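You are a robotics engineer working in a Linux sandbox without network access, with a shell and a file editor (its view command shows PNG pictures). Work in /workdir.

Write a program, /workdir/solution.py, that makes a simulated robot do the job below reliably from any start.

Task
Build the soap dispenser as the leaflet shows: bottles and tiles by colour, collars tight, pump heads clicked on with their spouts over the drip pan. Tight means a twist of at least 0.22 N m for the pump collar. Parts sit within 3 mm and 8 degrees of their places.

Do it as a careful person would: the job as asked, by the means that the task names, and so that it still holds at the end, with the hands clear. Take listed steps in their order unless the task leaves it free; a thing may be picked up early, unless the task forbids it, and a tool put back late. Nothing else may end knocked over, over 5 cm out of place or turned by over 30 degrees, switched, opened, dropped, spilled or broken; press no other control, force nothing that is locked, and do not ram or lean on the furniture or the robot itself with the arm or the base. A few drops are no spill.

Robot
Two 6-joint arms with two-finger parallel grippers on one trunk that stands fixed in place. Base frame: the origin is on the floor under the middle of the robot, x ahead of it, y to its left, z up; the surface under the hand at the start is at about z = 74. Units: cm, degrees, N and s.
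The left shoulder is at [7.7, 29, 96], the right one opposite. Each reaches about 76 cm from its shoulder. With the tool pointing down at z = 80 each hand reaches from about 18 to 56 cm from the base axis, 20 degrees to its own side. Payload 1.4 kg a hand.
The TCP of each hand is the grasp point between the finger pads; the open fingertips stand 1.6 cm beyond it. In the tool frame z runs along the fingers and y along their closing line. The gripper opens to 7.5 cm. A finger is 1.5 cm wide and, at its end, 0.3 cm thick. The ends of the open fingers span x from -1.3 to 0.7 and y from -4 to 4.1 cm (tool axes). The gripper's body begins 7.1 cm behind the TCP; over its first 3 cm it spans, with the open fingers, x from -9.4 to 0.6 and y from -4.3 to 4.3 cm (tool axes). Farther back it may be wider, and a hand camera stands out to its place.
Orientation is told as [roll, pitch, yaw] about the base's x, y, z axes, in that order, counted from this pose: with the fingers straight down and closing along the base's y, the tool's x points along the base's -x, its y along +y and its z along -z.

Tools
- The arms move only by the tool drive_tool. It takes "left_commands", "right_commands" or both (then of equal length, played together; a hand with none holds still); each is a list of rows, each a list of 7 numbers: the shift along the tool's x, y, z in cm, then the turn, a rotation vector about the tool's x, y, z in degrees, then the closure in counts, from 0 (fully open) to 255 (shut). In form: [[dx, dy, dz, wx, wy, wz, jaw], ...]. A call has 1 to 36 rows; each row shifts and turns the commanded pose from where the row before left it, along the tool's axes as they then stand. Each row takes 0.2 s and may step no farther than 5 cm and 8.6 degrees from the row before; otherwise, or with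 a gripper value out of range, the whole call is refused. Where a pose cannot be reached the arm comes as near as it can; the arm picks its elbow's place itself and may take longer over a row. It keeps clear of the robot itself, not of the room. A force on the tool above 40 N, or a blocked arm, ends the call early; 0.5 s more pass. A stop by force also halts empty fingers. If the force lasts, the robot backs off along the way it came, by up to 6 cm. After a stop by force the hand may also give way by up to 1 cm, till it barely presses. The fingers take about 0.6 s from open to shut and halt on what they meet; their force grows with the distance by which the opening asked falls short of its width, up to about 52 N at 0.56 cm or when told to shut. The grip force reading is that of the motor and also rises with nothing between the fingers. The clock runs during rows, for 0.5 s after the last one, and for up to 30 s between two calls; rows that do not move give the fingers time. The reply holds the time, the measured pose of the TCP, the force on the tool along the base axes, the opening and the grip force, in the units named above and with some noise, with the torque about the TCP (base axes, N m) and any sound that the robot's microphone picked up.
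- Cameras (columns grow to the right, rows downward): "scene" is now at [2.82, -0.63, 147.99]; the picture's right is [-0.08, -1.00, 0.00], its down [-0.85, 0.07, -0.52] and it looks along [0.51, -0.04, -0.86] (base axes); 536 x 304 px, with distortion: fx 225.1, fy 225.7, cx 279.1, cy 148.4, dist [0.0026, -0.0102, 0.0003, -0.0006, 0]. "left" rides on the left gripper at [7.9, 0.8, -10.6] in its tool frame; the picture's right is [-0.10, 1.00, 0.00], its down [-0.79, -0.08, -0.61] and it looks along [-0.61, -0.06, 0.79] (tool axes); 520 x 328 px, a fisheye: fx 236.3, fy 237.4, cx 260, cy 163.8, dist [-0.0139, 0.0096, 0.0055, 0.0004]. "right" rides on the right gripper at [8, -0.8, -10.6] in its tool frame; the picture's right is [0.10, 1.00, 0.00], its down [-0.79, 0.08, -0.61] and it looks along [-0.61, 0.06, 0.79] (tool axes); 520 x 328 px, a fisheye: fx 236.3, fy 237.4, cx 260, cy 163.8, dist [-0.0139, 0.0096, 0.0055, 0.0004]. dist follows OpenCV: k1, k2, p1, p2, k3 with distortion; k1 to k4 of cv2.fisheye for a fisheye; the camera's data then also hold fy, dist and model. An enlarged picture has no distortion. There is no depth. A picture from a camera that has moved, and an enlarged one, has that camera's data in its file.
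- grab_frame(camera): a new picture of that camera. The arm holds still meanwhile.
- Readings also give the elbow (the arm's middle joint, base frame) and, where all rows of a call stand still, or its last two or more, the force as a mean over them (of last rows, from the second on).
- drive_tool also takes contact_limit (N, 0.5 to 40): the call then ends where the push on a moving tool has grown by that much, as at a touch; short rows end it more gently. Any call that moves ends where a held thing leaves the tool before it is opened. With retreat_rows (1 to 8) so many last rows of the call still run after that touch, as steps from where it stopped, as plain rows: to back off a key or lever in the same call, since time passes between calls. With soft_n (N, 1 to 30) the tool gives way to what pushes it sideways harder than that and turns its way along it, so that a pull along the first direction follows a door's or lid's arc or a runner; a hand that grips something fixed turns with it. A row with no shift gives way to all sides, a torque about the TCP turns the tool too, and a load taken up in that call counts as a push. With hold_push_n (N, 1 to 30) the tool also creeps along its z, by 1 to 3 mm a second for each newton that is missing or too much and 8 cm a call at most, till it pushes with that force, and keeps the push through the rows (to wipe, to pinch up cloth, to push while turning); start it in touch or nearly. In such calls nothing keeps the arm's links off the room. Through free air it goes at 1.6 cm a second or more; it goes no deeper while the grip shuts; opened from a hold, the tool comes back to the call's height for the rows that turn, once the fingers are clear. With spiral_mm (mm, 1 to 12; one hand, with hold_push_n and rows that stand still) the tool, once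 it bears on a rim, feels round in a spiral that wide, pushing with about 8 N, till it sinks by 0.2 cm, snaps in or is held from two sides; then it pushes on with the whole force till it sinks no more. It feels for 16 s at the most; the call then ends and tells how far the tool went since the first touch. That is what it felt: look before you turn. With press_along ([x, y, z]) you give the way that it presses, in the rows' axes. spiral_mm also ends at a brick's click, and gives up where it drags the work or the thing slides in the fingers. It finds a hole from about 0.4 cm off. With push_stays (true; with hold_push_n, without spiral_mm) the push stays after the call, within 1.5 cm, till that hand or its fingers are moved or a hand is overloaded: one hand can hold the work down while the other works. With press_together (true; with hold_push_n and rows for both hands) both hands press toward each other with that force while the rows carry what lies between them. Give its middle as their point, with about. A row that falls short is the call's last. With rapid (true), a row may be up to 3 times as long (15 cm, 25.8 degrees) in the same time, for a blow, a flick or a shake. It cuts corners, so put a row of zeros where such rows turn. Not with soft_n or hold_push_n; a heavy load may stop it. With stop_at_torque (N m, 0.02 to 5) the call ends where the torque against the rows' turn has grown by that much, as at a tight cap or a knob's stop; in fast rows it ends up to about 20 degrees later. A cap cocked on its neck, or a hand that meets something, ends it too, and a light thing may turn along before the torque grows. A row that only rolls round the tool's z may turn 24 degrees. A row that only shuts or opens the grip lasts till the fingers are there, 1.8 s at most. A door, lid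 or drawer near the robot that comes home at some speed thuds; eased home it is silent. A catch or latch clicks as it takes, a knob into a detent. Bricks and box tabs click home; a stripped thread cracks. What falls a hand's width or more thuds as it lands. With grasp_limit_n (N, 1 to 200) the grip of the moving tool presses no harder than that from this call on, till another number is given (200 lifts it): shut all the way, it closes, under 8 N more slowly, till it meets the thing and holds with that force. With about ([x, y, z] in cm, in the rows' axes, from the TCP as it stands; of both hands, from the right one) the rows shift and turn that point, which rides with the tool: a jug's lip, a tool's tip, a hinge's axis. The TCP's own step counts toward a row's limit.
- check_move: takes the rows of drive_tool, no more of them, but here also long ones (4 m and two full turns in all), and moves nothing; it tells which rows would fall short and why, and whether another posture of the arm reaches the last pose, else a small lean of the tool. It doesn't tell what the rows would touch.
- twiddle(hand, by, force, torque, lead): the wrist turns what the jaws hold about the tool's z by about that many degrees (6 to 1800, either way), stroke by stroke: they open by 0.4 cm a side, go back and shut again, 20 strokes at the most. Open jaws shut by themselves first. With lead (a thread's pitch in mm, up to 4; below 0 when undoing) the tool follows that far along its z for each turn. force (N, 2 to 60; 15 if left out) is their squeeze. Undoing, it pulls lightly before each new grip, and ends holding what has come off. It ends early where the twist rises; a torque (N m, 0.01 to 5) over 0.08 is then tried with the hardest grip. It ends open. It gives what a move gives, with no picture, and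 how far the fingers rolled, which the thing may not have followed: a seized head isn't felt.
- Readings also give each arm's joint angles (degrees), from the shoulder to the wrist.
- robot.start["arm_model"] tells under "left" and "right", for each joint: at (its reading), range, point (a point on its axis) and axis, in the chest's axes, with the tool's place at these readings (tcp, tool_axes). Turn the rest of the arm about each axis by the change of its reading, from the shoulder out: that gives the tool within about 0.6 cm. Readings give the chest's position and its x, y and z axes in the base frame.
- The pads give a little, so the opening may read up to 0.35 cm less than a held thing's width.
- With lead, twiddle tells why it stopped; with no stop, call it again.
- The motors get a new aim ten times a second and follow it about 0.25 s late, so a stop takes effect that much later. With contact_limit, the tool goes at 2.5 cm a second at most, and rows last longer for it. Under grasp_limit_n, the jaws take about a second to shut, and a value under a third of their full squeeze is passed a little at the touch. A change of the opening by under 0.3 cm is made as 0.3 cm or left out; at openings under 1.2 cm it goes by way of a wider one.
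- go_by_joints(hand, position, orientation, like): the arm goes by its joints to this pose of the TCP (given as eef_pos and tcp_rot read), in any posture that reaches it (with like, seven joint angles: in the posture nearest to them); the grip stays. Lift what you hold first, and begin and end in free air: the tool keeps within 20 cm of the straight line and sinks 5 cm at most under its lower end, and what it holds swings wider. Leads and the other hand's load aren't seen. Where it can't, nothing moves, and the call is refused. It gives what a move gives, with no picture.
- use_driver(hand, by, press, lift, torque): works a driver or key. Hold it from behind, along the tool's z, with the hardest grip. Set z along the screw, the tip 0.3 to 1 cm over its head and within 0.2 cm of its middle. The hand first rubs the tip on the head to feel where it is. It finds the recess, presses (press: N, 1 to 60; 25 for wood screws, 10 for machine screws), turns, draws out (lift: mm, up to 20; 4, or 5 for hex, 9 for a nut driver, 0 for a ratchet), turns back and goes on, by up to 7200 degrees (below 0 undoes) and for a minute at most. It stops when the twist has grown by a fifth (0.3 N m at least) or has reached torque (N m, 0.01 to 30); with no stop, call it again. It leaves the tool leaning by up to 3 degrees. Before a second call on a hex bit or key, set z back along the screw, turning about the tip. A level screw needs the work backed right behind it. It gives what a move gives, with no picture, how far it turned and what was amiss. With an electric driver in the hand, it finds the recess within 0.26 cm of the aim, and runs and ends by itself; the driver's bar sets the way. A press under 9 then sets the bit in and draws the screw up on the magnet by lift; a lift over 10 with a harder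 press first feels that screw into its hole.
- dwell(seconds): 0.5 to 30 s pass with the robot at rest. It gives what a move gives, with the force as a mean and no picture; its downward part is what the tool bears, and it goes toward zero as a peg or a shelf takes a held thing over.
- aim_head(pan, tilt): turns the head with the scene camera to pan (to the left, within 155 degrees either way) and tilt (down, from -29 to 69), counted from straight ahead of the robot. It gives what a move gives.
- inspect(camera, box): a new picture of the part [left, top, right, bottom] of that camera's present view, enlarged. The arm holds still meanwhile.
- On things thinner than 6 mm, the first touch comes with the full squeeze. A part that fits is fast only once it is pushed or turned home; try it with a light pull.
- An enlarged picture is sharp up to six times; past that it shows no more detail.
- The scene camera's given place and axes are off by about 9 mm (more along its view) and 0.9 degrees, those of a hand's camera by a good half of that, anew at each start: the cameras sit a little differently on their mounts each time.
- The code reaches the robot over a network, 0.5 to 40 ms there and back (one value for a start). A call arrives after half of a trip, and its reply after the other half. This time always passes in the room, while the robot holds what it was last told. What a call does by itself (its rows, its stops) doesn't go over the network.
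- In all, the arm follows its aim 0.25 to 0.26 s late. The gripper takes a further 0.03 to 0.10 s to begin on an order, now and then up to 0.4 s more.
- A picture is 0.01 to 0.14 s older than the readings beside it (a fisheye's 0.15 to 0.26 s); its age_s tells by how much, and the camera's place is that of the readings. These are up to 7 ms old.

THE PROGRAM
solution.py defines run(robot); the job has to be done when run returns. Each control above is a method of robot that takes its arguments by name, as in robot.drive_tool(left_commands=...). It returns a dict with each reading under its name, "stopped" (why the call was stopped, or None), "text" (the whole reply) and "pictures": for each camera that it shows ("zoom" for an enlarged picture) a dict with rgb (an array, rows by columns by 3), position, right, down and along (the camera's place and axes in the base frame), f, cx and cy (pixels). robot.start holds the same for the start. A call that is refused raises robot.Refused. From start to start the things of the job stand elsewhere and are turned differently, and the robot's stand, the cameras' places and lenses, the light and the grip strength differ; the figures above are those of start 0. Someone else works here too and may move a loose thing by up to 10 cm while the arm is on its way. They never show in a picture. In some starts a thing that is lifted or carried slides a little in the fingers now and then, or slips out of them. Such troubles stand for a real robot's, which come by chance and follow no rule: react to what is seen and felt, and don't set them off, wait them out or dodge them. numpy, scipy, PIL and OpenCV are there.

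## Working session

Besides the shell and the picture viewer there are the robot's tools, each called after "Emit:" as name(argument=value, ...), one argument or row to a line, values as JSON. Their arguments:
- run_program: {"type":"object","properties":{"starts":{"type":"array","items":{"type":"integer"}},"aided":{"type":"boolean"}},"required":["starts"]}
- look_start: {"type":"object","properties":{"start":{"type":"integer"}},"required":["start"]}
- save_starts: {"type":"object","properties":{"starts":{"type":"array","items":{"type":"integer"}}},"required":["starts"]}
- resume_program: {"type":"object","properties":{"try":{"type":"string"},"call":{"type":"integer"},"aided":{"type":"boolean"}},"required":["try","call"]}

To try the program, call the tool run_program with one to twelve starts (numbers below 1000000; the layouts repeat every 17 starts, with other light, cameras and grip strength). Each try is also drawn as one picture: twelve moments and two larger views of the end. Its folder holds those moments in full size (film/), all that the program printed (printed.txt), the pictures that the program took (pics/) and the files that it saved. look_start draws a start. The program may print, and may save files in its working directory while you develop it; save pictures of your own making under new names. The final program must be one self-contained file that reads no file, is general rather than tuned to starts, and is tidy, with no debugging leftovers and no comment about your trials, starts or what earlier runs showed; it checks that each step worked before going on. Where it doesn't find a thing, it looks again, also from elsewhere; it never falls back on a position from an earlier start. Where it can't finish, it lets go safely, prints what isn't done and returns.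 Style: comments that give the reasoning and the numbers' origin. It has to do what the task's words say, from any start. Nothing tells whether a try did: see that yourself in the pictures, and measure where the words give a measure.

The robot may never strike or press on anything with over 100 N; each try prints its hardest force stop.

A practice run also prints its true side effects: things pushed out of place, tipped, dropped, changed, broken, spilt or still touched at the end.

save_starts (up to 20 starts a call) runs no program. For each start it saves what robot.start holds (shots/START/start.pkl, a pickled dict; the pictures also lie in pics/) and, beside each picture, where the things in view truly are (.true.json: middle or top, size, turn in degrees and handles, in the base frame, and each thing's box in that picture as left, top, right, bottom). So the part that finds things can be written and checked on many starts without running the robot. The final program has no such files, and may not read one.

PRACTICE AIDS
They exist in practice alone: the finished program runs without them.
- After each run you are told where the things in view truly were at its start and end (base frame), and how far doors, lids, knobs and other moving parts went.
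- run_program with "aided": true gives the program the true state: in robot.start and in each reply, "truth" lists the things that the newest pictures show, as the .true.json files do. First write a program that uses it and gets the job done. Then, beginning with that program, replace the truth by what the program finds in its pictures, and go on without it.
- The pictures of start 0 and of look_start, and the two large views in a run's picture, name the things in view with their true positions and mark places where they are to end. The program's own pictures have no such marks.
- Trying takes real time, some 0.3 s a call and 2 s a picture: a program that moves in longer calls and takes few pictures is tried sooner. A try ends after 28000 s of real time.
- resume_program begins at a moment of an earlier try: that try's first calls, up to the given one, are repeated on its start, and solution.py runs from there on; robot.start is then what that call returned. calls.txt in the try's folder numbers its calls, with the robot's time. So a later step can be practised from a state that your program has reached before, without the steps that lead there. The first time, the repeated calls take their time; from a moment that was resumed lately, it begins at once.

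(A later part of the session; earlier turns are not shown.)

```bash
cd /workdir && cat src/model.py src/parts.py
```

```text
# ----------------------------------------------------------------------------
# The kit's shapes (cm), measured in enlarged pictures from many sides
# ----------------------------------------------------------------------------

def block(lo, hi, paint, **more):
    return Solid([(x, y, z) for x in (lo[0], hi[0]) for y in (lo[1], hi[1]) for z in (lo[2], hi[2])],
                 paint, **more)


def lathe(profile, paint, at=(0, 0), sides=36, **more):
    """An upright round solid through the given (radius, height) pairs."""
    turns = np.arange(sides) * 2 * np.pi / sides
    return Solid([(at[0] + r * math.cos(t), at[1] + r * math.sin(t), z) for r, z in profile for t in turns],
                 paint, **more)


def rod(a, b, radius, paint):
    """A round bar between two points of the x-z plane."""
    a, b = np.array(a, float), np.array(b, float)
    up = np.cross((b - a) / np.linalg.norm(b - a), [0, 1, 0])
    return Solid([p + radius * (math.cos(t) * up + [0, math.sin(t), 0])
                  for p in (a, b) for t in np.arange(16) * np.pi / 8], paint)


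def rounded(lo, hi, radius, paint):
    """A block with rounded edges."""
    q = np.radians([0, 30, 60, 90])
    octant = [(math.cos(a) * math.cos(b), math.sin(a) * math.cos(b), math.sin(b)) for a in q for b in q[:3]]
    middle, half = (np.array(hi) + lo) / 2, (np.array(hi) - lo) / 2
    return Solid([middle + np.array([i, j, k]) * (half - radius + radius * np.array(d))
                  for d in octant + [(0, 0, 1)] for i in (-1, 1) for j in (-1, 1) for k in (-1, 1)], paint)


def fence(x, y, half_x, half_y, wall, height, lead):
    """Four dark walls on the base round a rectangle, with a lead-in along their inner top edge."""
    top = BASE_TOP + height
    section = [(0, BASE_TOP), (wall, BASE_TOP), (wall, top), (lead, top), (0, top - 2 * lead)]
    walls = []
    for s in (-1, 1):
        walls.append([(x + s * (half_x + d), y + e * (half_y + wall), z) for d, z in section for e in (-1, 1)])
        walls.append([(x + e * (half_x + wall), y + s * (half_y + d), z) for d, z in section for e in (-1, 1)])
    return [Solid(corners, 'dark') for corners in walls]


# The kit's frame: origin on the mat under the middle socket, x to the back, y to the left.
BASE_TOP, PITCH, SLOT_X, PAN_X, POST_Y = 1.5, 6.6, -3.8, -7.1, 10.4
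SOCKET_Y = (PITCH, 0.0, -PITCH)
MAT_THICKNESS, MAT_LO, MAT_HI = 0.9, (-24.7, -38.7), (7.7, 38.2)
SHOULDER, BOTTLE_TOP = 8.0, 10.6
RACK_AT, RACK_TOP, RACK_PITCH = (3.0, -26.0), 10.6, 5.5

BASE = [rounded((-9.7, -11.62, 0), (3.35, 11.62, BASE_TOP), 0.33, 'marble'),
        *fence(PAN_X, 0, 1.68, 9.08, 0.3, 0.38, 0.1),
        *(wall for y in SOCKET_Y for wall in fence(0, y, 2.35, 2.35, 0.4, 1.4, 0.125)),
        *(wall for y in SOCKET_Y for wall in fence(SLOT_X, y, 0.3, 2.25, 0.3, 0.8, 0.1)),
        *(lathe([(0.39, BASE_TOP), (0.39, 10.55), (0.24, 10.7)], 'chrome', (0, y), 20)
          for y in (POST_Y, -POST_Y))]
MAT = [block((*MAT_LO, -MAT_THICKNESS), (*MAT_HI, 0), 'mat', spacing=0.6),
       block((-26, -62, -3), (35, 62, -MAT_THICKNESS), 'table', mute=True, spacing=50)]
RACK = [block((-1.55, -9, RACK_TOP - 0.6), (1.55, 9, RACK_TOP), 'wood'),
        *(block((-1.55, y - 0.39, 0), (1.55, y + 0.39, RACK_TOP - 0.6), 'wood') for y in (8.61, -8.61))]
TILE_STAND = [block((x - 0.2, -1.5, 0), (x + 0.2, 1.5, 0.7), 'wood') for x in (-0.6, 0.6)]

# Each part's frame has its origin under its middle and stands as the part does when built in.
# The insert's origin is under its flange; the head's is under its hub, the spout along -x.
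DOT = {c: [lathe([(1.2, 0), (1.2, 0.01)], c)] for c in COLOURS}
TILE = {c: [block((-0.25, -2.2, 0), (0.25, 2.2, 3), c, spacing=0.12)] for c in COLOURS}
BOTTLE = {c: [rounded((-2.29, -2.29, 0), (2.29, 2.29, SHOULDER), 0.45, c),
              lathe([(1.2, SHOULDER), (1.2, BOTTLE_TOP)], c, spacing=0.12)] for c in COLOURS}
PAN = [block((-1.6, -9, 0), (1.6, 9, 1.5), 'steel')]
YOKE = [block((-2.1, -11.4, 0), (2.1, 11.4, 0.8), 'dark')]
INSERT = [lathe([(0.08, -9.85), (0.21, -9.55), (0.21, -3.75)], 'white', sides=16),
          lathe([(0.21, -3.75), (0.75, -2.8), (0.75, 0)], 'white', spacing=0.12),
          lathe([(1.17, 0), (1.17, 0.2)], 'white'),
          lathe([(0.6, 0.2), (0.6, 1.6)], 'white', spacing=0.1),
          lathe([(0.35, 1.6), (0.35, 2.95), (0.27, 3.05)], 'white', sides=20, spacing=0.1)]
COLLAR = [lathe([(1.645, 0), (1.645, 1.95), (1.62, 2)], 'chrome', sides=64, spacing=0.12),
          lathe([(0.66, 2), (0.66, 2.01)], 'other')]
HEAD = [lathe([(1.15, 0), (1.15, 1.7), (1.0, 1.85)], 'dark', sides=48, spacing=0.12),
        rod((-1, 0, 1.3), (-4.52, 0, 1.3), 0.285, 'dark'),
        rod((-4.52, 0, 1.3), (-5.18, 0, 0.81), 0.285, 'dark')]


# The hand, in the tool's frame. A finger's sections: z, x of its slanted edge, and the y of its
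# inner and outer face counted from its pad.
SECTIONS = [(1.42, -0.6, 0, 0.28), (-1.24, -2.85, 0.06, 0.77), (-3.35, -4.63, 0.2, 1.64), (-5.2, -7.5, 0.4, 2.5)]
FINGERS = [[Solid([(x, side * y, z) for z, back, inner, outer in SECTIONS[k:k + 2]
                   for x in (0.63, back) for y in (inner, outer)], 'dark', spacing=0.15) for k in range(3)]
           + [block((-9.4, min(side * 0.4, side * 3), -6.6), (0.8, max(side * 0.4, side * 3), -5.0), 'dark', mute=True)]
           for side in (1, -1)]
PALM = [block((-9.4, -4.6, -8.9), (0.9, 4.6, -5.9), 'dark', mute=True)]
WRIST = [lathe([(2.9, -15), (2.9, -8.9)], 'dark', (-4.4, 0), 12, spacing=1.5),
         block((-10, -4.5, -24), (2, 4.5, -15), 'dark', spacing=1.5),
         block((-1.5, -0.9, -12.5), (7, 0.9, -11.3), 'dark', spacing=1.0)]
CAMERA = block((-1.3, -1.3, -2.4), (1.3, 1.3, 0.1), 'dark', spacing=0.8)  # in the camera's own frame
PAD = np.array([0, 0, 0.7])  # the point between the pads that is put on a part's grip point
# The plate that carries the arms, and the strip behind the base in which the leaflet stands.
PLATE = [block((-10, -45, 84), (17.5, 45, 90), 'other', mute=True, spacing=50)]
LEAFLET = [block((10, -24, 0), (30, 17, 32), 'other', mute=True, spacing=50)]


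# ----------------------------------------------------------------------------
# The parts: how each is gripped and how it goes in
# ----------------------------------------------------------------------------

ROUND = tuple(range(0, 360, 15))


class Kind:
    """shapes: solids by colour. grips: (point, tool's yaw, width, reluctance) in the part's frame.
    turns: the yaws in which it may be built in. entry: how far it goes down into its seat.
    draw: how far it has to be lifted where it lies. squeeze: the grip in N."""

    def __init__(self, name, shapes, grips, turns, entry, draw=1.0, squeeze=30):
        self.name, self.shapes, self.grips, self.turns = name, shapes, grips, turns
        self.entry, self.draw, self.squeeze = entry, draw, squeeze


# The fingertips end about 1 cm under a grip point, which sets the grip points' least heights.
TILES = Kind('tile', TILE, [((0, 0, 2.45), yaw, width, cost) for yaw, width, cost in
                            ((0, 4.4, 0), (180, 4.4, 0), (90, 0.5, 0), (-90, 0.5, 0))], (0,), 0.8)
PANS = Kind('drip pan', {None: PAN}, [((0, y, 1.6), yaw, 3.2, y * y / 20) for y in (0, 3, -3) for yaw in (90, -90)],
            (0, 180), 0.4)
BOTTLES = Kind('bottle', BOTTLE, [((0, 0, 9.5), yaw, 2.4, 0) for yaw in ROUND], (0, 90, 180, 270), 1.4)
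YOKES = Kind('yoke', {None: YOKE}, [((0, y, 1.15), yaw, 4.2, y * y / 30) for y in (0, 3.3, -3.3, 6.6, -6.6) for yaw in (90, -90)],
             (0, 180), BOTTLE_TOP - SHOULDER, squeeze=45)
INSERTS = Kind('pump insert', {None: INSERT}, [((0, 0, 1.5), yaw, 1.2, 0) for yaw in ROUND], ROUND, 9.85, draw=10.3)
COLLARS = Kind('collar', {None: COLLAR}, [((0, 0, 1.45), yaw, 3.3, 0) for yaw in ROUND], ROUND, 4.2)
HEADS = Kind('pump head', {None: HEAD}, [((0, 0, 1.35), yaw + flip, 2.3, (yaw / 50) ** 2) for yaw in range(-45, 46, 15)
                                         for flip in (0, 180)], (0,), 1.5, squeeze=45)


class Part:
    def __init__(self, kind, colour, T):
        self.kind, self.colour, self.T = kind, colour, T
        self.solids = kind.shapes[colour]
        self.name = f'{colour} {kind.name}' if colour else kind.name
        self.built = False

    @property
    def body(self):
        return self.solids, self.T
```

```bash
cd /workdir && cat src/hand.py
```

```text
# ----------------------------------------------------------------------------
# One arm with its gripper and camera
# ----------------------------------------------------------------------------

class Trouble(Exception):
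    """A step did not go as meant."""


# The readings miss the hand's true pose by up to a centimetre and several degrees. A Kalman filter
# learns the causes from what the hand's camera sees. Its state, six numbers each: the joints' zero
# errors, their sag under the arm's weight, half their play, a rest that changes from place to place
# (all in degrees), and the pose of the arm's foot in the frame in which the kit was first seen.
ZERO, SAG, PLAY, REST, FOOT = (slice(6 * k, 6 * k + 6) for k in range(5))
USUAL_ERRORS = np.r_[np.zeros(6), 0, -0.3, -0.3, -1.1, -2.6, 0, 0.2, 0.12, 0.12, 0.12, 0.22, 0.38, np.zeros(12)]
REST_SPREAD = np.array([0.17, 0.17, 0.22, 0.35, 0.35, 0.4])
ERROR_SPREAD = np.r_[0.8, 0.8, 1.2, 2.2, 2.5, 3.2, 0.01, 1, 1, 0.6, 1.3, 0.01,
                     0.1, 0.08, 0.08, 0.08, 0.12, 0.2, REST_SPREAD, 0.9, 0.9, 0.4, 0.2, 0.2, 0.8]
FULL_OPENING = 7.5


class Hand:
    def __init__(self, robot, name):
        start = robot.start
        self.robot, self.name, self.side = robot, name, 1 if name == 'left' else -1
        self.chain = Chain(start['arm_model'][name],
                           pose(start['chest position'], np.array(start['chest axes']).T))
        self.errors, self.cov = USUAL_ERRORS.copy(), spread(ERROR_SPREAD)
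        self.motors = np.array(start[name + '_joint angles'], float)[Chain.JOINTS]
        self.slack = np.zeros(6)  # where each joint stands in its play, from -1 to 1
        self.jaw = 0
        self.held = None
        self.take(start)
        self.aim = self.motors
        self.mount = inv(self.reading) @ View(start['pictures'][name]).T

    # -- where the hand is

    def take(self, reply, by_way_of=()):
        """Takes in the readings after a move that went through the given motor angles."""
        self.reply = reply
        self.reading = pose(reply[self.name + '_eef_pos'], rpy(*reply[self.name + '_tcp_rot']) @ DOWN)
        self.width = reply[self.name + '_width']
        self.force = np.array(reply.get(self.name + '_mean force', reply[self.name + '_contact_force']))
        before = self.motors
        now = self.chain.ik(self.reading, np.array(reply[self.name + '_joint angles'], float)[Chain.JOINTS])[0]
        for q in (*by_way_of, now):
            self.slack = np.clip(self.slack + (q - self.motors) / self.play, -1, 1)
            self.motors = q
        # The rest fades over some 25 degrees of joint travel; a little of it is new at each move.
        fade = np.ones(len(self.errors))
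        fade[REST] = math.exp(-0.015 - np.linalg.norm(now - before) / 25)
        self.errors *= fade
        self.cov = self.cov * np.outer(fade, fade) + np.diag((1 - fade ** 2) * ERROR_SPREAD ** 2)

    @property
    def play(self):
        return np.maximum(self.errors[PLAY], 0.02)

    def levers(self, q):
        """The leverage of the hand's weight on each joint, as a share of the most it can be."""
        T, points, axes = self.chain.frames(q)
        weight = (T @ [-4.4, 0, -12, 1])[..., None, :3]
        weight = weight + np.array([0.5, 0.5, 0.5, 0, 0, 0])[:, None] * (points[..., 3:4, :] - weight)
        return np.cross(axes, weight - points)[..., 2] / [30, 30, 25, 10, 10, 5]

    def bias(self, q):
        return self.errors[ZERO] + self.errors[REST] + self.errors[SAG] * self.levers(q)

    @property
    def joints(self):
        """The joints' true angles."""
        return self.motors + self.bias(self.motors) - self.play * self.slack

    def poses(self, joints):
        return twist(self.errors[FOOT]) @ self.chain.fk(joints)

    @property
    def pose(self):
        return self.poses(self.joints)

    def solve(self, T, near=None):
        """Joint angles for true poses, and how much room they leave (below 0: out of reach).

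        Room is the least distance from a joint's stop. The elbow is straight at about 14 degrees,
        where the hand cannot be steered outward; it counts as stopped at 22, and at 146, past
        which the robot refuses to fold it."""
        q, miss = self.chain.ik(inv(twist(self.errors[FOOT])) @ T, near)
        motors = q - self.bias(q)
        low, high = self.chain.range.T.copy()
        low[2], high[2] = 22, 146
        return q, np.where(miss < 0.02, np.minimum(motors - low, high - motors).min(-1), -1 - miss)

    def points(self, width):
        """Points all over the hand at that opening (tool frame), to keep off other things."""
        parts = [s.points[::(2, 4, 5, 4)[k]] + (0, side * width / 2, 0.15 * (k == 0))
                 for side, finger in zip((1, -1), FINGERS) for k, s in enumerate(finger)]
        return np.vstack([*parts, PALM[0].points[::4], *(s.points for s in WRIST),
                          apply(self.mount, CAMERA.points)])

    def bodies(self, T):
        """The gripper as bodies, for the tool at T."""
        return [(finger, T @ pose((0, side * self.width / 2, 0))) for side, finger in zip((1, -1), FINGERS)
                ] + [(PALM, T)]

    # -- moving

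    def drive(self, path, still=1, trim=0.4, **options):
        """Drives through the true joint angles of path, a row each, then stands for some rows.

        Each joint is led across its play where it turns round. The share trim of the last move's
        miss is made up for (all of it would overshoot); in touch with something, trim is 0."""
        for first in range(0, max(len(path), 1), 30):
            stretch = path[first:first + 30]
            joints, slack, motors = self.joints, self.slack, []
            miss = self.motors - self.aim
            origin = self.motors - (1 - trim) * np.clip(miss, -0.6, 0.6) if trim and len(stretch) else self.aim
            for q in stretch:
                moves = np.abs(q - joints) > np.where((q - joints) * slack > 0.5 * np.abs(q - joints), 0, 0.04)
                joints, slack = np.where(moves, q, joints), np.where(moves, np.sign(q - joints), slack)
                motors.append(joints - self.bias(joints - self.errors[ZERO]) + self.play * slack)
            stations = self.chain.fk(np.array([origin, *motors]))
            steps = [*untwist(inv(stations[:-1]) @ stations[1:])]
            steps += [np.zeros(6)] * (still if first + 30 >= len(path) else 0)
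            try:
                reply = self.robot.drive_tool(**{self.name + '_commands': [
                    [*map(float, step), self.jaw] for step in steps]}, **options)
            except self.robot.Refused as why:
                raise Trouble(f'a move was refused ({why})')
            whole = not reply['stopped'] and not any('as far as the arm can' in key for key in reply)
            self.take(reply, motors[:-1] if whole else ())
            self.aim = [origin, *motors][-1] if whole else self.motors
            trace(self, stations[-1], len(steps), options)  #DBG
            if not whole:
                return False
        return True

    def line(self, T, pace=2.5):
        """Joint angles along the straight way to T, about pace cm or twice as many degrees apart."""
        start = self.pose
        distance, angle = apart(start, T)
        count = max(1, math.ceil(max(distance, angle / 2) / pace))
        path, room = self.solve(np.array([between(start, T, k / count) for k in range(1, count + 1)]),
                                np.tile(self.joints, (count, 1)))
        if room.min() < -1.5:
            raise Trouble('a pose is out of reach')
        return path

    def move(self, T, pace=2.5, **options):
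        return self.drive(self.line(T, pace), **options)

    def settle(self, T, within=0.1, pace=2.5):
        """Moves straight to T in free air, and corrects what friction leaves over."""
        for _ in range(4):
            if not self.move(T, pace):
                raise Trouble('the arm was stopped: ' + str(self.reply['stopped']))
            distance, angle = apart(self.pose, T)
            if max(distance, angle / 6) < within:
                return

    def set_jaws(self, opening, **options):
        self.jaw = int(round(255 * (1 - min(opening / FULL_OPENING, 1))))
        self.drive([], still=2, **options)

    # -- looking

    def look(self, at=None, size=0.0):
        """A picture, and an enlarged one of the ball of that size round the point at."""
        T = self.pose @ self.mount
        views = [View(self.robot.grab_frame(camera=self.name)['pictures'][self.name], T)]
        if at is not None:
            middle = views[0].project(at)
            half = np.clip(views[0].focal[0] * size / np.linalg.norm(at - T[:3, 3]), 45, 130)
            low = np.clip(middle - half, 0, views[0].size - 2 * half)
            box = [*map(float, low), *map(float, low + 2 * half)]
            views.append(View(self.robot.inspect(camera=self.name, box=box)['pictures']['zoom'], T))
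        return views

    def calibrate(self):
        """Finds where the camera sits on the hand from the fingers' outlines at two openings."""
        views, bodies = [], []
        for opening in (2.0, 6.0):
            self.set_jaws(opening)
            self.drive([], still=2)
            views.append(self.look(apply(self.pose, (0, 0, -1)), 4.4)[1])
            bodies.append(self.bodies(np.eye(4)))
        # The task gives the camera's error as some 5 mm and half a degree.
        cov = spread([0.5, 0.5, 0.5, 0.35, 0.35, 0.35])
        for view, fingers in [*zip(views, bodies)]:
            view.T = self.mount
            fit = Fit([view], fingers, [], self.mount, cov)
            note('calibrate', self.name, fit.delta, fit.support, fit=fit)  #DBG
            if fit.support > 0.5:
                self.mount, cov = inv(fit.motion) @ self.mount, fit.cov + spread([0.01] * 6)

    def locate(self, views, known, others, learn=True):
        """Finds the tool's true pose from the known bodies in the views, and sets the views right.

        Under a load the arm gives in ways that say nothing of its errors: then learn is False."""
        T, J = self.pose, self.chain.jacobian(self.joints)[1]
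        foot = np.eye(6)
        foot[:3, 3:] = np.radians(np.cross(np.eye(3), T[:3, 3])).T
        H = np.hstack([J, J * self.levers(self.motors), -J * self.slack, J, foot])
        for doubt in (0 if learn else 2, 12):  # a second try allows for a larger error
            cov = self.cov.copy()
            cov[REST, REST] += doubt * spread(REST_SPREAD)
            prior = H @ cov @ H.T + spread([0.01] * 3 + [0.04] * 3)
            fit = self.sight = Fit(views, known, others, pose(T[:3, 3]), prior)
            note('locate', self.name, -fit.delta, 'sd', np.sqrt(np.diag(prior))[:3], np.sqrt(np.diag(fit.cov))[:3], round(fit.support, 2), fit.count, fit=fit)  #DBG
            if fit.support > 0.6:
                break
        if fit.support < 0.45 or fit.count < 25:
            return None
        T = inv(fit.motion) @ T
        if learn:
            gain = cov @ H.T @ inv(prior)
            self.errors -= gain @ fit.delta
            self.cov = cov - gain @ (prior - fit.cov) @ gain.T
            self.errors[FOOT] = untwist(T @ inv(self.chain.fk(self.joints)))  # what the linear step left
        for view in views:
            view.T = T @ self.mount
        return T
```

```bash
cd /workdir && cat src/job.py src/debug.py src/aid.py tmp/e6.py
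```

```text
# ----------------------------------------------------------------------------
# Planning and moving
# ----------------------------------------------------------------------------

class Plan:
    """A hand, its pose in the part's frame, the part's width there, and the part's pose at the end."""

    def __init__(self, hand, grasp, width, goal, cost):
        self.hand, self.grasp, self.width, self.goal, self.cost = hand, grasp, width, goal, cost


def tilt_of(T):
    return np.degrees(np.arccos(np.clip(-T[..., 2, 2], -1, 1)))


class Job:
    def __init__(self, robot):
        self.robot = robot
        self.hands = [Hand(robot, 'left'), Hand(robot, 'right')]
        self.kit = None
        self.scenery, self.parts = [], []

    def bodies(self, but=None):
        return self.scenery + [p.body for p in self.parts if p is not but]

    def obstacles(self, but=None):
        return self.bodies(but) + [(PLATE, np.eye(4)), (LEAFLET, self.kit)]

    def rate(self, hand, poses, widths, rise, bodies):
        """A cost for working at each of the tool poses and coming down to it from rise higher up
        (inf where the arm cannot, or the hand would touch something)."""
        cost = np.full(len(poses), np.inf)
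        fit = np.nonzero(tilt_of(poses) < 62)[0]
        room = np.full(len(poses), np.inf)
        for height in (0, rise):
            if len(fit):
                room[fit] = np.minimum(room[fit], hand.solve(up(height) @ poses[fit])[1])
                fit = fit[room[fit] > 1.5]
        for width in np.unique(widths[fit]):
            some = fit[widths[fit] == width]
            points = hand.points(width) @ poses[some, :3, :3].swapaxes(1, 2) + poses[some, None, :3, 3]
            gap = np.min([clearance(points + (0, 0, height), bodies, 1.0) for height in (0, 1.5, 4)], 0)
            cost[some] = np.where(gap > 0.05, 4 * (1 - gap) ** 2 + np.maximum(16 - room[some], 0) ** 2 / 50, np.inf)
        return cost

    def plan(self, part, goals, rise, hands=None, grasps=None):
        """The best way for one hand to take the part to one of the goals, or None."""
        if grasps is None:
            grasps = [(tool(point, yaw, tilt) @ pose(-PAD), width, cost)
                      for point, yaw, width, cost in part.kind.grips for tilt in (-45, -30, -15, 0, 10, 20, 28, 35, 42, 48, 54)]
        G, widths, reluctance = (np.array(column) for column in zip(*grasps))
        goals, best = np.array(goals), None
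        for hand in hands or self.hands:
            taking = reluctance + 0.3 * (tilt_of(part.T @ G) / 30) ** 2 + self.rate(
                hand, part.T @ G, np.minimum(widths + 1.6, FULL_OPENING), part.kind.draw + 3, self.obstacles())
            g, k = (a.ravel() for a in np.meshgrid(np.argsort(taking)[:np.isfinite(taking).sum()], np.arange(len(goals))))
            if not len(g):
                continue
            poses = goals[k] @ G[g]
            cost = taking[g] + (tilt_of(poses) / 30) ** 2 + self.rate(
                hand, poses, widths[g] + 0.6, rise + 1, self.obstacles(part))
            n = cost.argmin()
            if np.isfinite(cost[n]) and (best is None or cost[n] < best.cost):
                best = Plan(hand, G[g[n]], widths[g[n]], goals[k[n]], cost[n])
        return best

    def travel(self, hand, T):
        """Goes to T: straight up, across by the joints, and straight down, as low as is clear."""
        start, goal = hand.joints, hand.solve(T)[0]
        ends = hand.poses(np.array([start, goal]))
        points = hand.points(hand.width)
        if hand.held:
            points = np.vstack([points, *(apply(hand.hold, s.points[::6]) for s in hand.held.solids)])
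        bodies, routes = self.obstacles(hand.held), []
        for rise in (0, 2, 5, 8, 12, 16, 21):
            legs = []
            for q, end in zip((start, goal), ends):
                height = ends[:, 2, 3].max() + rise - end[2, 3] if rise else 0
                count = math.ceil(height / 1.5)
                legs.append([q])
                for k in range(1, count + 1):
                    higher, room = hand.solve(up(height * k / count) @ end, legs[-1][-1])
                    if room < 0:  # out of reach as it stands: raise the shoulder and let the tool tip up
                        higher = legs[-1][-1] - [0, 1.6, 0, 0, 0, 0]
                    legs[-1].append(higher)
            count = math.ceil(np.abs(legs[0][-1] - legs[1][-1]).max() / 2) + 1
            path = np.array([*legs[0][:-1], *np.linspace(legs[0][-1], legs[1][-1], count + 1), *legs[1][-2::-1]])
            poses = hand.poses(path)
            gap = clearance(points @ poses[:, :3, :3].swapaxes(1, 2) + poses[:, None, :3, 3], bodies, 2.5)
            # Near its ends the way can be no freer than they are.
            away = np.linalg.norm(poses[:, None, :2, 3] - ends[:, :2, 3], axis=2) + 0.1 * np.abs(path[:, None, 5] - path[[0, -1], 5])
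            wanted = np.minimum((gap[[0, -1]] - 0.3 + 0.4 * away).min(1), 2.4)
            routes.append(((gap - wanted).min(), path, poses))
            if routes[-1][0] >= 0:
                break
        lack, path, poses = max(routes, key=lambda route: route[0])
        note('travel', hand.name, T[:3, 3], 'rise', rise, 'lack', lack)  #DBG
        # Rows of up to 3.5 cm or 7 degrees (17 cm a second), shorter at both ends.
        steps = np.maximum(*(np.linalg.norm(part, axis=1) / most for part, most in
                             zip(np.split(untwist(inv(poses[:-1]) @ poses[1:]), 2, axis=1), (3.5, 7))))
        along = np.r_[0, np.cumsum(steps + 1e-6)]
        count = math.ceil(along[-1]) + 2
        pace = np.minimum(np.minimum(np.arange(count) + 1, count - np.arange(count)) / 3, 1)
        marks = np.cumsum(pace) * along[-1] / pace.sum()
        if not hand.drive(np.array([np.interp(marks, along, angles) for angles in path.T]).T, still=2):
            raise Trouble('the arm was stopped on its way: ' + str(hand.reply['stopped']))

    # -- looking with a hand's camera

    def survey(self, hand, at=None, size=0.0, learn=True):
        """Takes pictures and finds the hand's pose from what stands firm. Gives the views."""
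        views = hand.look(at, size)
        if hand.held:
            hand.held.T = hand.pose @ hand.hold
        known = self.scenery + [p.body for p in self.parts if p.built]
        loose = [p.body for p in self.parts if not p.built]
        hand.locate(views, known, loose + hand.bodies(hand.pose), learn)
        return views

    def measure(self, hand, part, views, spreads, pivot=None):
        """Fits the part in the views, within spreads (cm and degrees) along the pivot's axes."""
        T = views[0].T @ inv(hand.mount)
        fit = Fit(views, [part.body], self.bodies(part) + hand.bodies(T),
                  pose(part.T[:3, 3]) if pivot is None else pivot, spread(spreads))
        note('measure', part.name, fit.delta, np.sqrt(np.diag(fit.cov)), round(fit.support, 2), fit.count, fit=fit)  #DBG
        if fit.support > 0.55 and fit.count >= 15:
            part.T = fit.motion @ part.T
            return True
        return False

    def check_hold(self, hand, at, size, learn=True, loose=1.0):
        """Looks at the held part and its surroundings; gives the part's pose in the room."""
        part = hand.held
        views = self.survey(hand, at, size, learn)
        T = views[0].T @ inv(hand.mount)
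        part.T = T @ hand.hold
        if self.measure(hand, part, views, loose * np.array([0.12, 0.06, 0.12, 1, 2.5, 1]), T @ pose(PAD)):
            hand.hold = inv(T) @ part.T
        return part.T

    def pick(self, part, plan):
        hand = plan.hand
        hand.jaw = int(255 * max(0, 1 - (plan.width + 1.6) / FULL_OPENING))
        self.travel(hand, up(5) @ part.T @ plan.grasp)
        for height, spreads in ((1.8, [0.6, 0.6, 0.12, 0.5, 0.5, 5]), (0, [0.15, 0.15, 0.08, 0.4, 0.4, 1.5])):
            views = self.survey(hand, apply(part.T, part.solids[0].middle), 5)
            if not self.measure(hand, part, views, spreads):
                raise Trouble(f'the {part.name} is not where it was')
            hand.settle(up(height) @ part.T @ plan.grasp, 0.08, 1.0)
        hand.set_jaws(0, grasp_limit_n=part.kind.squeeze)
        hold = inv(hand.pose) @ part.T
        hold[1, 3] -= apply(hold, apply(plan.grasp, PAD))[1]  # the fingers centre what they take
        hand.held, hand.hold = part, hold
        hand.move(up(part.kind.draw + 2) @ hand.pose, 1.0, still=2)
        self.check_hold(hand, apply(hand.pose @ hold, part.solids[0].middle), 5, loose=2)

    def align(self, hand, goal, within=0.05):
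        """Brings the held part to goal by sight."""
        for _ in range(5):
            hand.settle(goal @ inv(hand.hold), 0.04, 1.0)
            T = self.check_hold(hand, goal[:3, 3], 5)
            error = untwist(T @ inv(goal)); error[:3] = T[:3, 3] - goal[:3, 3]
            note('align', error)  #DBG
            if np.linalg.norm(error[:2]) < within and np.abs(error[3:]).max() < 0.7:
                return
import pickle, time
np.set_printoptions(precision=2, suppress=True, linewidth=250)
_N = [0]; _T = [0.0]; _CALLS = [0]
def note(*a, fit=None):
    tag = ''
    if fit is not None and getattr(fit, 'seen', None) and hasattr(fit, 'found') and len(fit.found) == sum(len(e['uv']) for _, e in fit.seen):
        _N[0] += 1; tag = f'[f{_N[0]:03d}]'; ims = []; n0 = 0
        for v, e in fit.seen:
            im = np.zeros((520, v.rgb.shape[1], 3), np.uint8); im[:v.rgb.shape[0]] = v.rgb
            for i, u in enumerate(e['uv']):
                cv2.circle(im, tuple(np.rint(u * 16).astype(int)), 12, (0, 255, 0) if fit.found[n0 + i] else (255, 0, 0), -1, cv2.LINE_AA, 4)
            n0 += len(e['uv']); ims.append(im)
        pickle.dump(fit.args, open(f'f{_N[0]:03d}.pkl', 'wb'))
        cv2.imwrite(f'f{_N[0]:03d}.jpg', np.hstack(ims)[..., ::-1], [1, 88])
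    print(f'{_T[0]:.0f}', *[round(float(x), 2) if isinstance(x, (float, np.floating)) else x for x in a], tag, file=open('say.txt', 'a'))
def trace(h, T, n, options):
    r = h.reply; _T[0] = r['time_s']
    extra = [k for k in r if not k.startswith(('left', 'right', 'chest', 'head')) and k not in ('text', 'pictures', 'stopped', 'time_s', 'truth')]
    note('   >', h.name[0], n, h.pose[:3, 3], 'lag', h.reading[:3, 3] - T[:3, 3], rotvec(h.reading[:3, :3] @ T[:3, :3].T), 'F', h.force, 'M', np.array(r[h.name + '_moment']), 'w', h.width, r[h.name + '_grasp_force'], options or '', r['stopped'] or '', *[(k, r[k]) for k in extra])
class Counted:
    def __init__(s, robot): s._r = robot; s.start = robot.start; s.Refused = robot.Refused
    def __getattr__(s, k):
        f = getattr(s._r, k)
        def g(**kw):
            _CALLS[0] += 1
            return f(**kw)
        return g
def checkpoint(job, tag):
    st = dict(kit=job.kit, parts=[{k: (v.name if k == 'kind' else v) for k, v in p.__dict__.items() if k != 'solids' and not isinstance(v, Part)} for p in job.parts], calls=_CALLS[0],
              hands=[{k: (job.parts.index(v) if k == 'held' and v else v.__dict__ if k == 'chain' else {a: b for a, b in v.items() if a != 'pictures'} if k == 'reply' else v) for k, v in h.__dict__.items() if k not in ('robot', 'sight')} for h in job.hands])
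    pickle.dump(st, open(f'ck{_CALLS[0]}.pkl', 'wb')); note('CHECKPOINT', _CALLS[0], tag)
def restore(robot, st):
    job = Job.__new__(Job); job.robot = robot; job.kit = st['kit']; _CALLS[0] = st['calls']
    kinds = {k.name: k for k in (TILES, PANS, BOTTLES, YOKES, INSERTS, COLLARS, HEADS)}
    job.parts = []
    for d in st['parts']:
        p = Part(kinds[d['kind']], d['colour'], d['T']); p.__dict__.update({k: v for k, v in d.items() if k != 'kind'}); job.parts.append(p)
    job.hands = []
    for d in st['hands']:
        h = Hand.__new__(Hand); h.__dict__.update(d); h.robot = robot; c = Chain.__new__(Chain); c.__dict__.update(d['chain']); h.chain = c
        if d['held'] is not None: h.held = job.parts[d['held']]
        job.hands.append(h)
    K = job.kit
    job.scenery = [(BASE, K), (MAT, K), (RACK, K @ pose((*RACK_AT, 0)))] + [(DOT[c], K @ pose((0, y, BASE_TOP))) for c, y in zip(COLOURS, SOCKET_Y)]
    job.scenery += [(TILE_STAND, K @ pose((-10, y, 0))) for y in (17.4, 25.2, 33)]
    return job

def _registry():
    out = {}
    for k, v in list(globals().items()):
        if k.isupper():
            for kk, vv in ([(k, v)] + [(f'{k}[{a!r}]', b) for a, b in (v.items() if isinstance(v, dict) else enumerate(v) if isinstance(v, list) else ())]):
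                if isinstance(vv, list) and vv and isinstance(vv[0], Solid): out[id(vv)] = kk
    return out
_REG = _registry(); _vi = View.__init__; _fi = Fit.__init__
def _v(s, picture, T=None):
    _vi(s, picture, T); s.meta = {k: v for k, v in picture.items() if k != 'rgb'}; s.call = _CALLS[0]
def _f(s, views, bodies, others, pivot, prior, **kw):
    enc = lambda B: [(_REG[id(a)], T) for a, T in B if id(a) in _REG]
    s.args = dict(views=[(v.call, v.meta, v.T.copy()) for v in views], bodies=enc(bodies), others=enc(others), pivot=pivot, prior=prior, kw=kw)
    _fi(s, views, bodies, others, pivot, prior, **kw)
View.__init__ = _v; Fit.__init__ = _f
def truth_setup(job, truth):
    Y = [t for t in truth if 'yoke' in t['name']][0]['centre']
    K = job.kit = pose((Y[0] + 14.5, Y[1], 74.9))
    job.scenery = [(BASE, K), (MAT, K), (RACK, K @ pose((*RACK_AT, 0)))] + [(DOT[c], K @ pose((0, y, BASE_TOP))) for c, y in zip(COLOURS, SOCKET_Y)]
    job.scenery += [(TILE_STAND, K @ pose((-10, y, 0))) for y in (17.4, 25.2, 33)]
    for t in truth:
        n = t['name']; c = n.split()[0]; x, y, z = t['centre']; R = rot([0, 0, t['yaw'] + 90]); T = pose((x, y, t['foot_top_z'][0]), R)
        if 'bottle' in n: job.parts.append(Part(BOTTLES, c, T))
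        elif 'tile' in n: job.parts.append(Part(TILES, c, T))
        elif 'yoke' in n: job.parts.append(Part(YOKES, None, pose((x, y, 75.7), R)))
        elif 'pan' in n: job.parts.append(Part(PANS, None, T))
        elif 'insert' in n: job.parts.append(Part(INSERTS, None, pose((x, y, 74.9 + RACK_TOP))))
        elif 'collar' in n: job.parts.append(Part(COLLARS, None, T))
        elif 'head' in n: job.parts.append(Part(HEADS, None, T @ pose((2.1, 0, 0))))
def seat_of(job, kind, k):
    y = SOCKET_Y[k]
    return job.kit @ pose({TILES: (SLOT_X, y, BASE_TOP), PANS: (PAN_X, 0, BASE_TOP), BOTTLES: (0, y, BASE_TOP), YOKES: (0, 0, BASE_TOP + SHOULDER),
        INSERTS: (0, y, BASE_TOP + BOTTLE_TOP), COLLARS: (0, y, BASE_TOP + BOTTLE_TOP - 1.4), HEADS: (0, y, BASE_TOP + BOTTLE_TOP + 1.9)}[kind])
def told(job, hand, word):
    r = job.robot.grab_frame(camera=hand.name)
    note('TRUTH', [(t['name'], t['centre'], t['yaw'], t['tilt']) for t in r.get('truth', []) if word in t['name']])
def park(job, hand):
    job.travel(hand, tool((27, hand.side * 47, 101), 0, 5))
def simple(job, p, S):
    kind = p.kind
    checkpoint(job, p.name)
    plan = job.plan(p, [S @ spin(a) for a in kind.turns], kind.entry, hands=[job.hands[kind in (INSERTS, COLLARS, HEADS)]])
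    hand = plan.hand
    note('=====', p.name, hand.name, tilt_of(plan.goal @ plan.grasp), plan.cost)
    job.pick(p, plan)
    job.travel(hand, up(kind.entry + 1.5) @ plan.goal @ inv(hand.hold))
    job.check_hold(hand, apply(hand.pose @ hand.hold, p.solids[0].middle), 5)
    job.align(hand, up(kind.entry + 0.35) @ plan.goal)
    told(job, hand, kind.name.split()[-1])
    checkpoint(job, 'aligned')
    n = max(2, int(kind.entry / 1.5))
    for d in [*np.linspace(kind.entry, 0.1, n + 1)[1:], -0.15]:
        hand.move(up(d) @ plan.goal @ inv(hand.hold), 0.4, still=3)
    T = job.check_hold(hand, plan.goal[:3, 3], 5, learn=False)
    note('seated', untwist(inv(plan.goal) @ T))
    hand.set_jaws(plan.width + 0.7); hand.held = None
    hand.move(up(4) @ hand.pose, 1, still=2)
    views = job.survey(hand, plan.goal[:3, 3], 5); p.T = plan.goal
    job.measure(hand, p, views, [0.2, 0.2, 0.3, 2, 2, 2]); note('RESULT', p.name, untwist(inv(plan.goal) @ p.T))
    told(job, hand, kind.name.split()[-1])
    p.built = True
def run(robot):
    robot = Counted(robot); job = Job(robot); truth_setup(job, robot.start['truth'])
    for h in job.hands: park(job, h)
    for h in job.hands:
        h.calibrate()
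        for yaw, y, t in ((-20, 14, 25), (-60, 6, 10), (10, 8, 35)):
            job.travel(h, tool(apply(job.kit, (-8, h.side * y, 19)), yaw * h.side, t)); job.survey(h)
        park(job, h)
    for kind in (TILES, PANS, BOTTLES, YOKES, INSERTS):
        ps = [p for p in job.parts if p.kind is kind]
        if kind is INSERTS: park(job, job.hands[0])
        for k, p in enumerate(ps):
            simple(job, p, seat_of(job, kind, COLOURS.index(p.colour) if p.colour else k))
    checkpoint(job, 'end')
```

```bash
cd /workdir && ls runs shots shots/0 shots/0/pics start0/pics tmp | head -150; cat tmp/load.py; cat tmp/dbg.py; cat tmp/sy.sh; cat mont.py
```

```text
runs:
002_start0
003_start10
004_start10
005_start5
005_start6
005_start9
006_start6
007_start6
008_start2
008_start6
009_start2
010_start2

shots:
0
1
10
11
12
13
14
15
16
2
3
4
5
6
7
8
9

shots/0:
pics
start.pkl

shots/0/pics:
000_left.json
000_left.png
000_left.true.json
000_right.json
000_right.png
000_right.true.json
000_scene.json
000_scene.png
000_scene.true.json

start0/pics:
000_left.json
000_left.png
000_right.json
000_right.png
000_scene.json
000_scene.png

tmp:
G0.pkl
G1.pkl
G2-0.5.pkl
G20.pkl
Gf.pkl
a.png
b.png
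ba.py
cal5.pkl
cal6.pkl
cal9.pkl
dbg.py
e1.py
e2.py
e3.py
e4.py
e5.py
e6.py
e7.py
geo_old.py
load.py
o.txt
reach.py
rect.py
shapes.py
sy.sh
t1.py
t10.py
t11.py
t12.py
t13.py
t14.py
t15.py
t16.py
t2.py
t3.py
t4.py
t5.py
t6.py
t7.py
t8.py
t9.py
import os; os.environ['OMP_NUM_THREADS']='1'; os.environ['OPENBLAS_NUM_THREADS']='1'
import json
for f in ('src/geo.py','src/vision.py','src/model.py','src/parts.py','src/hand.py','src/job.py','src/aid.py','tmp/dbg.py','tmp/ba.py'): exec(compile(open(f).read(),f,'exec'))
def note(*a,**k): pass
class FakeRobot:
    def __init__(s,st):
        s.start=pickle.load(open(f'shots/{st}/start.pkl','rb')); tr={}
        for c in('scene','left','right'):
            for t in json.load(open(f'shots/{st}/pics/000_{c}.true.json'))['things']: tr[(t['name'],round(t['centre'][0]),round(t['centre'][1]))]=t
        s.truth=list(tr.values())
import glob
def replay(run,n):
    a=pickle.load(open(f'runs/{run}/f{n:03d}.pkl','rb')); V=[]
    for call,meta,T in a['views']:
        fs=sorted((x for x in glob.glob(f'runs/{run}/pics/*.png') if not os.path.basename(x).startswith('000')),key=lambda x:int(os.path.basename(x).split('_')[0]))
        cs=[int(l.split()[0]) for l in open(f'runs/{run}/calls.txt') if 'grab' in l or 'inspect' in l]
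        f=[fs[len(fs)-len(cs)+cs.index(call)]]
        V.append(View(dict(meta,rgb=cv2.imread(f[0])[...,::-1]),T))
    dec=lambda B:[(eval(k),T) for k,T in B]
    return V,dec(a['bodies']),dec(a['others']),a['pivot'],a['prior']
import pickle, sys
np.set_printoptions(precision=2, suppress=True, linewidth=200)
def draw(fit, k=0, scale=1, pad=None):
    v, e = fit.seen[k]
    n0 = sum(len(x['uv']) for _, x in fit.seen[:k])
    im = cv2.resize(v.rgb, None, fx=scale, fy=scale, interpolation=cv2.INTER_CUBIC)
    for i, u in enumerate(e['uv']):
        c = (0, 255, 0) if fit.found[n0 + i] else (255, 0, 0)
        cv2.circle(im, tuple(np.rint(((u + 0.5) * scale - 0.5) * 16).astype(int)), 14, c, -1, cv2.LINE_AA, 4)
    return im
def sheet(ims, name, cols=3):
    h = max(i.shape[0] for i in ims); w = max(i.shape[1] for i in ims)
    M = np.zeros((h * ((len(ims) + cols - 1) // cols), w * cols, 3), np.uint8)
    for k, i in enumerate(ims): M[k // cols * h:k // cols * h + i.shape[0], k % cols * w:k % cols * w + i.shape[1]] = i
    cv2.imwrite(name, M[..., ::-1])
def readpose(r, h):
    return pose(r[h + '_eef_pos'], rpy(*r[h + '_tcp_rot']) @ DOWN)
def shots(path):
    """groups of pictures taken at one arm pose"""
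    out = []; last = None
    for l in pickle.load(open(path, 'rb')):
        r = l['r']
        if 'left_eef_pos' in r: last = r
        if l['tag'] == 'start': start = r; continue
        for c, p in r.get('pictures', {}).items():
            if c != 'zoom' or not out or np.linalg.norm(p['position'] - out[-1]['pics'][-1]['position']) > 0.5:
                out.append(dict(cam=c if c != 'zoom' else l.get('cam'), r=last, pics=[], start=start))
            out[-1]['pics'].append(p)
    return out
#!/bin/sh
# sy.sh run from to : say.txt without moves
grep -v "   >" /workdir/runs/$1/say.txt | grep -v travel | cut -c1-${4:-165} | sed -n "$2,$3p"
import sys
from PIL import Image
def mont(files,out,cols=2,scale=1.0):
    ims=[Image.open(f).convert('RGB') for f in files]
    ims=[i.resize((int(i.width*scale),int(i.height*scale)),Image.LANCZOS) for i in ims]
    w=max(i.width for i in ims);h=max(i.height for i in ims)
    rows=(len(ims)+cols-1)//cols
    M=Image.new('RGB',(w*cols,h*rows))
    for k,i in enumerate(ims): M.paste(i,((k%cols)*w,(k//cols)*h))
    M.save(out)
if __name__=='__main__':
    mont(sys.argv[4:],sys.argv[1],int(sys.argv[2]),float(sys.argv[3]))
```

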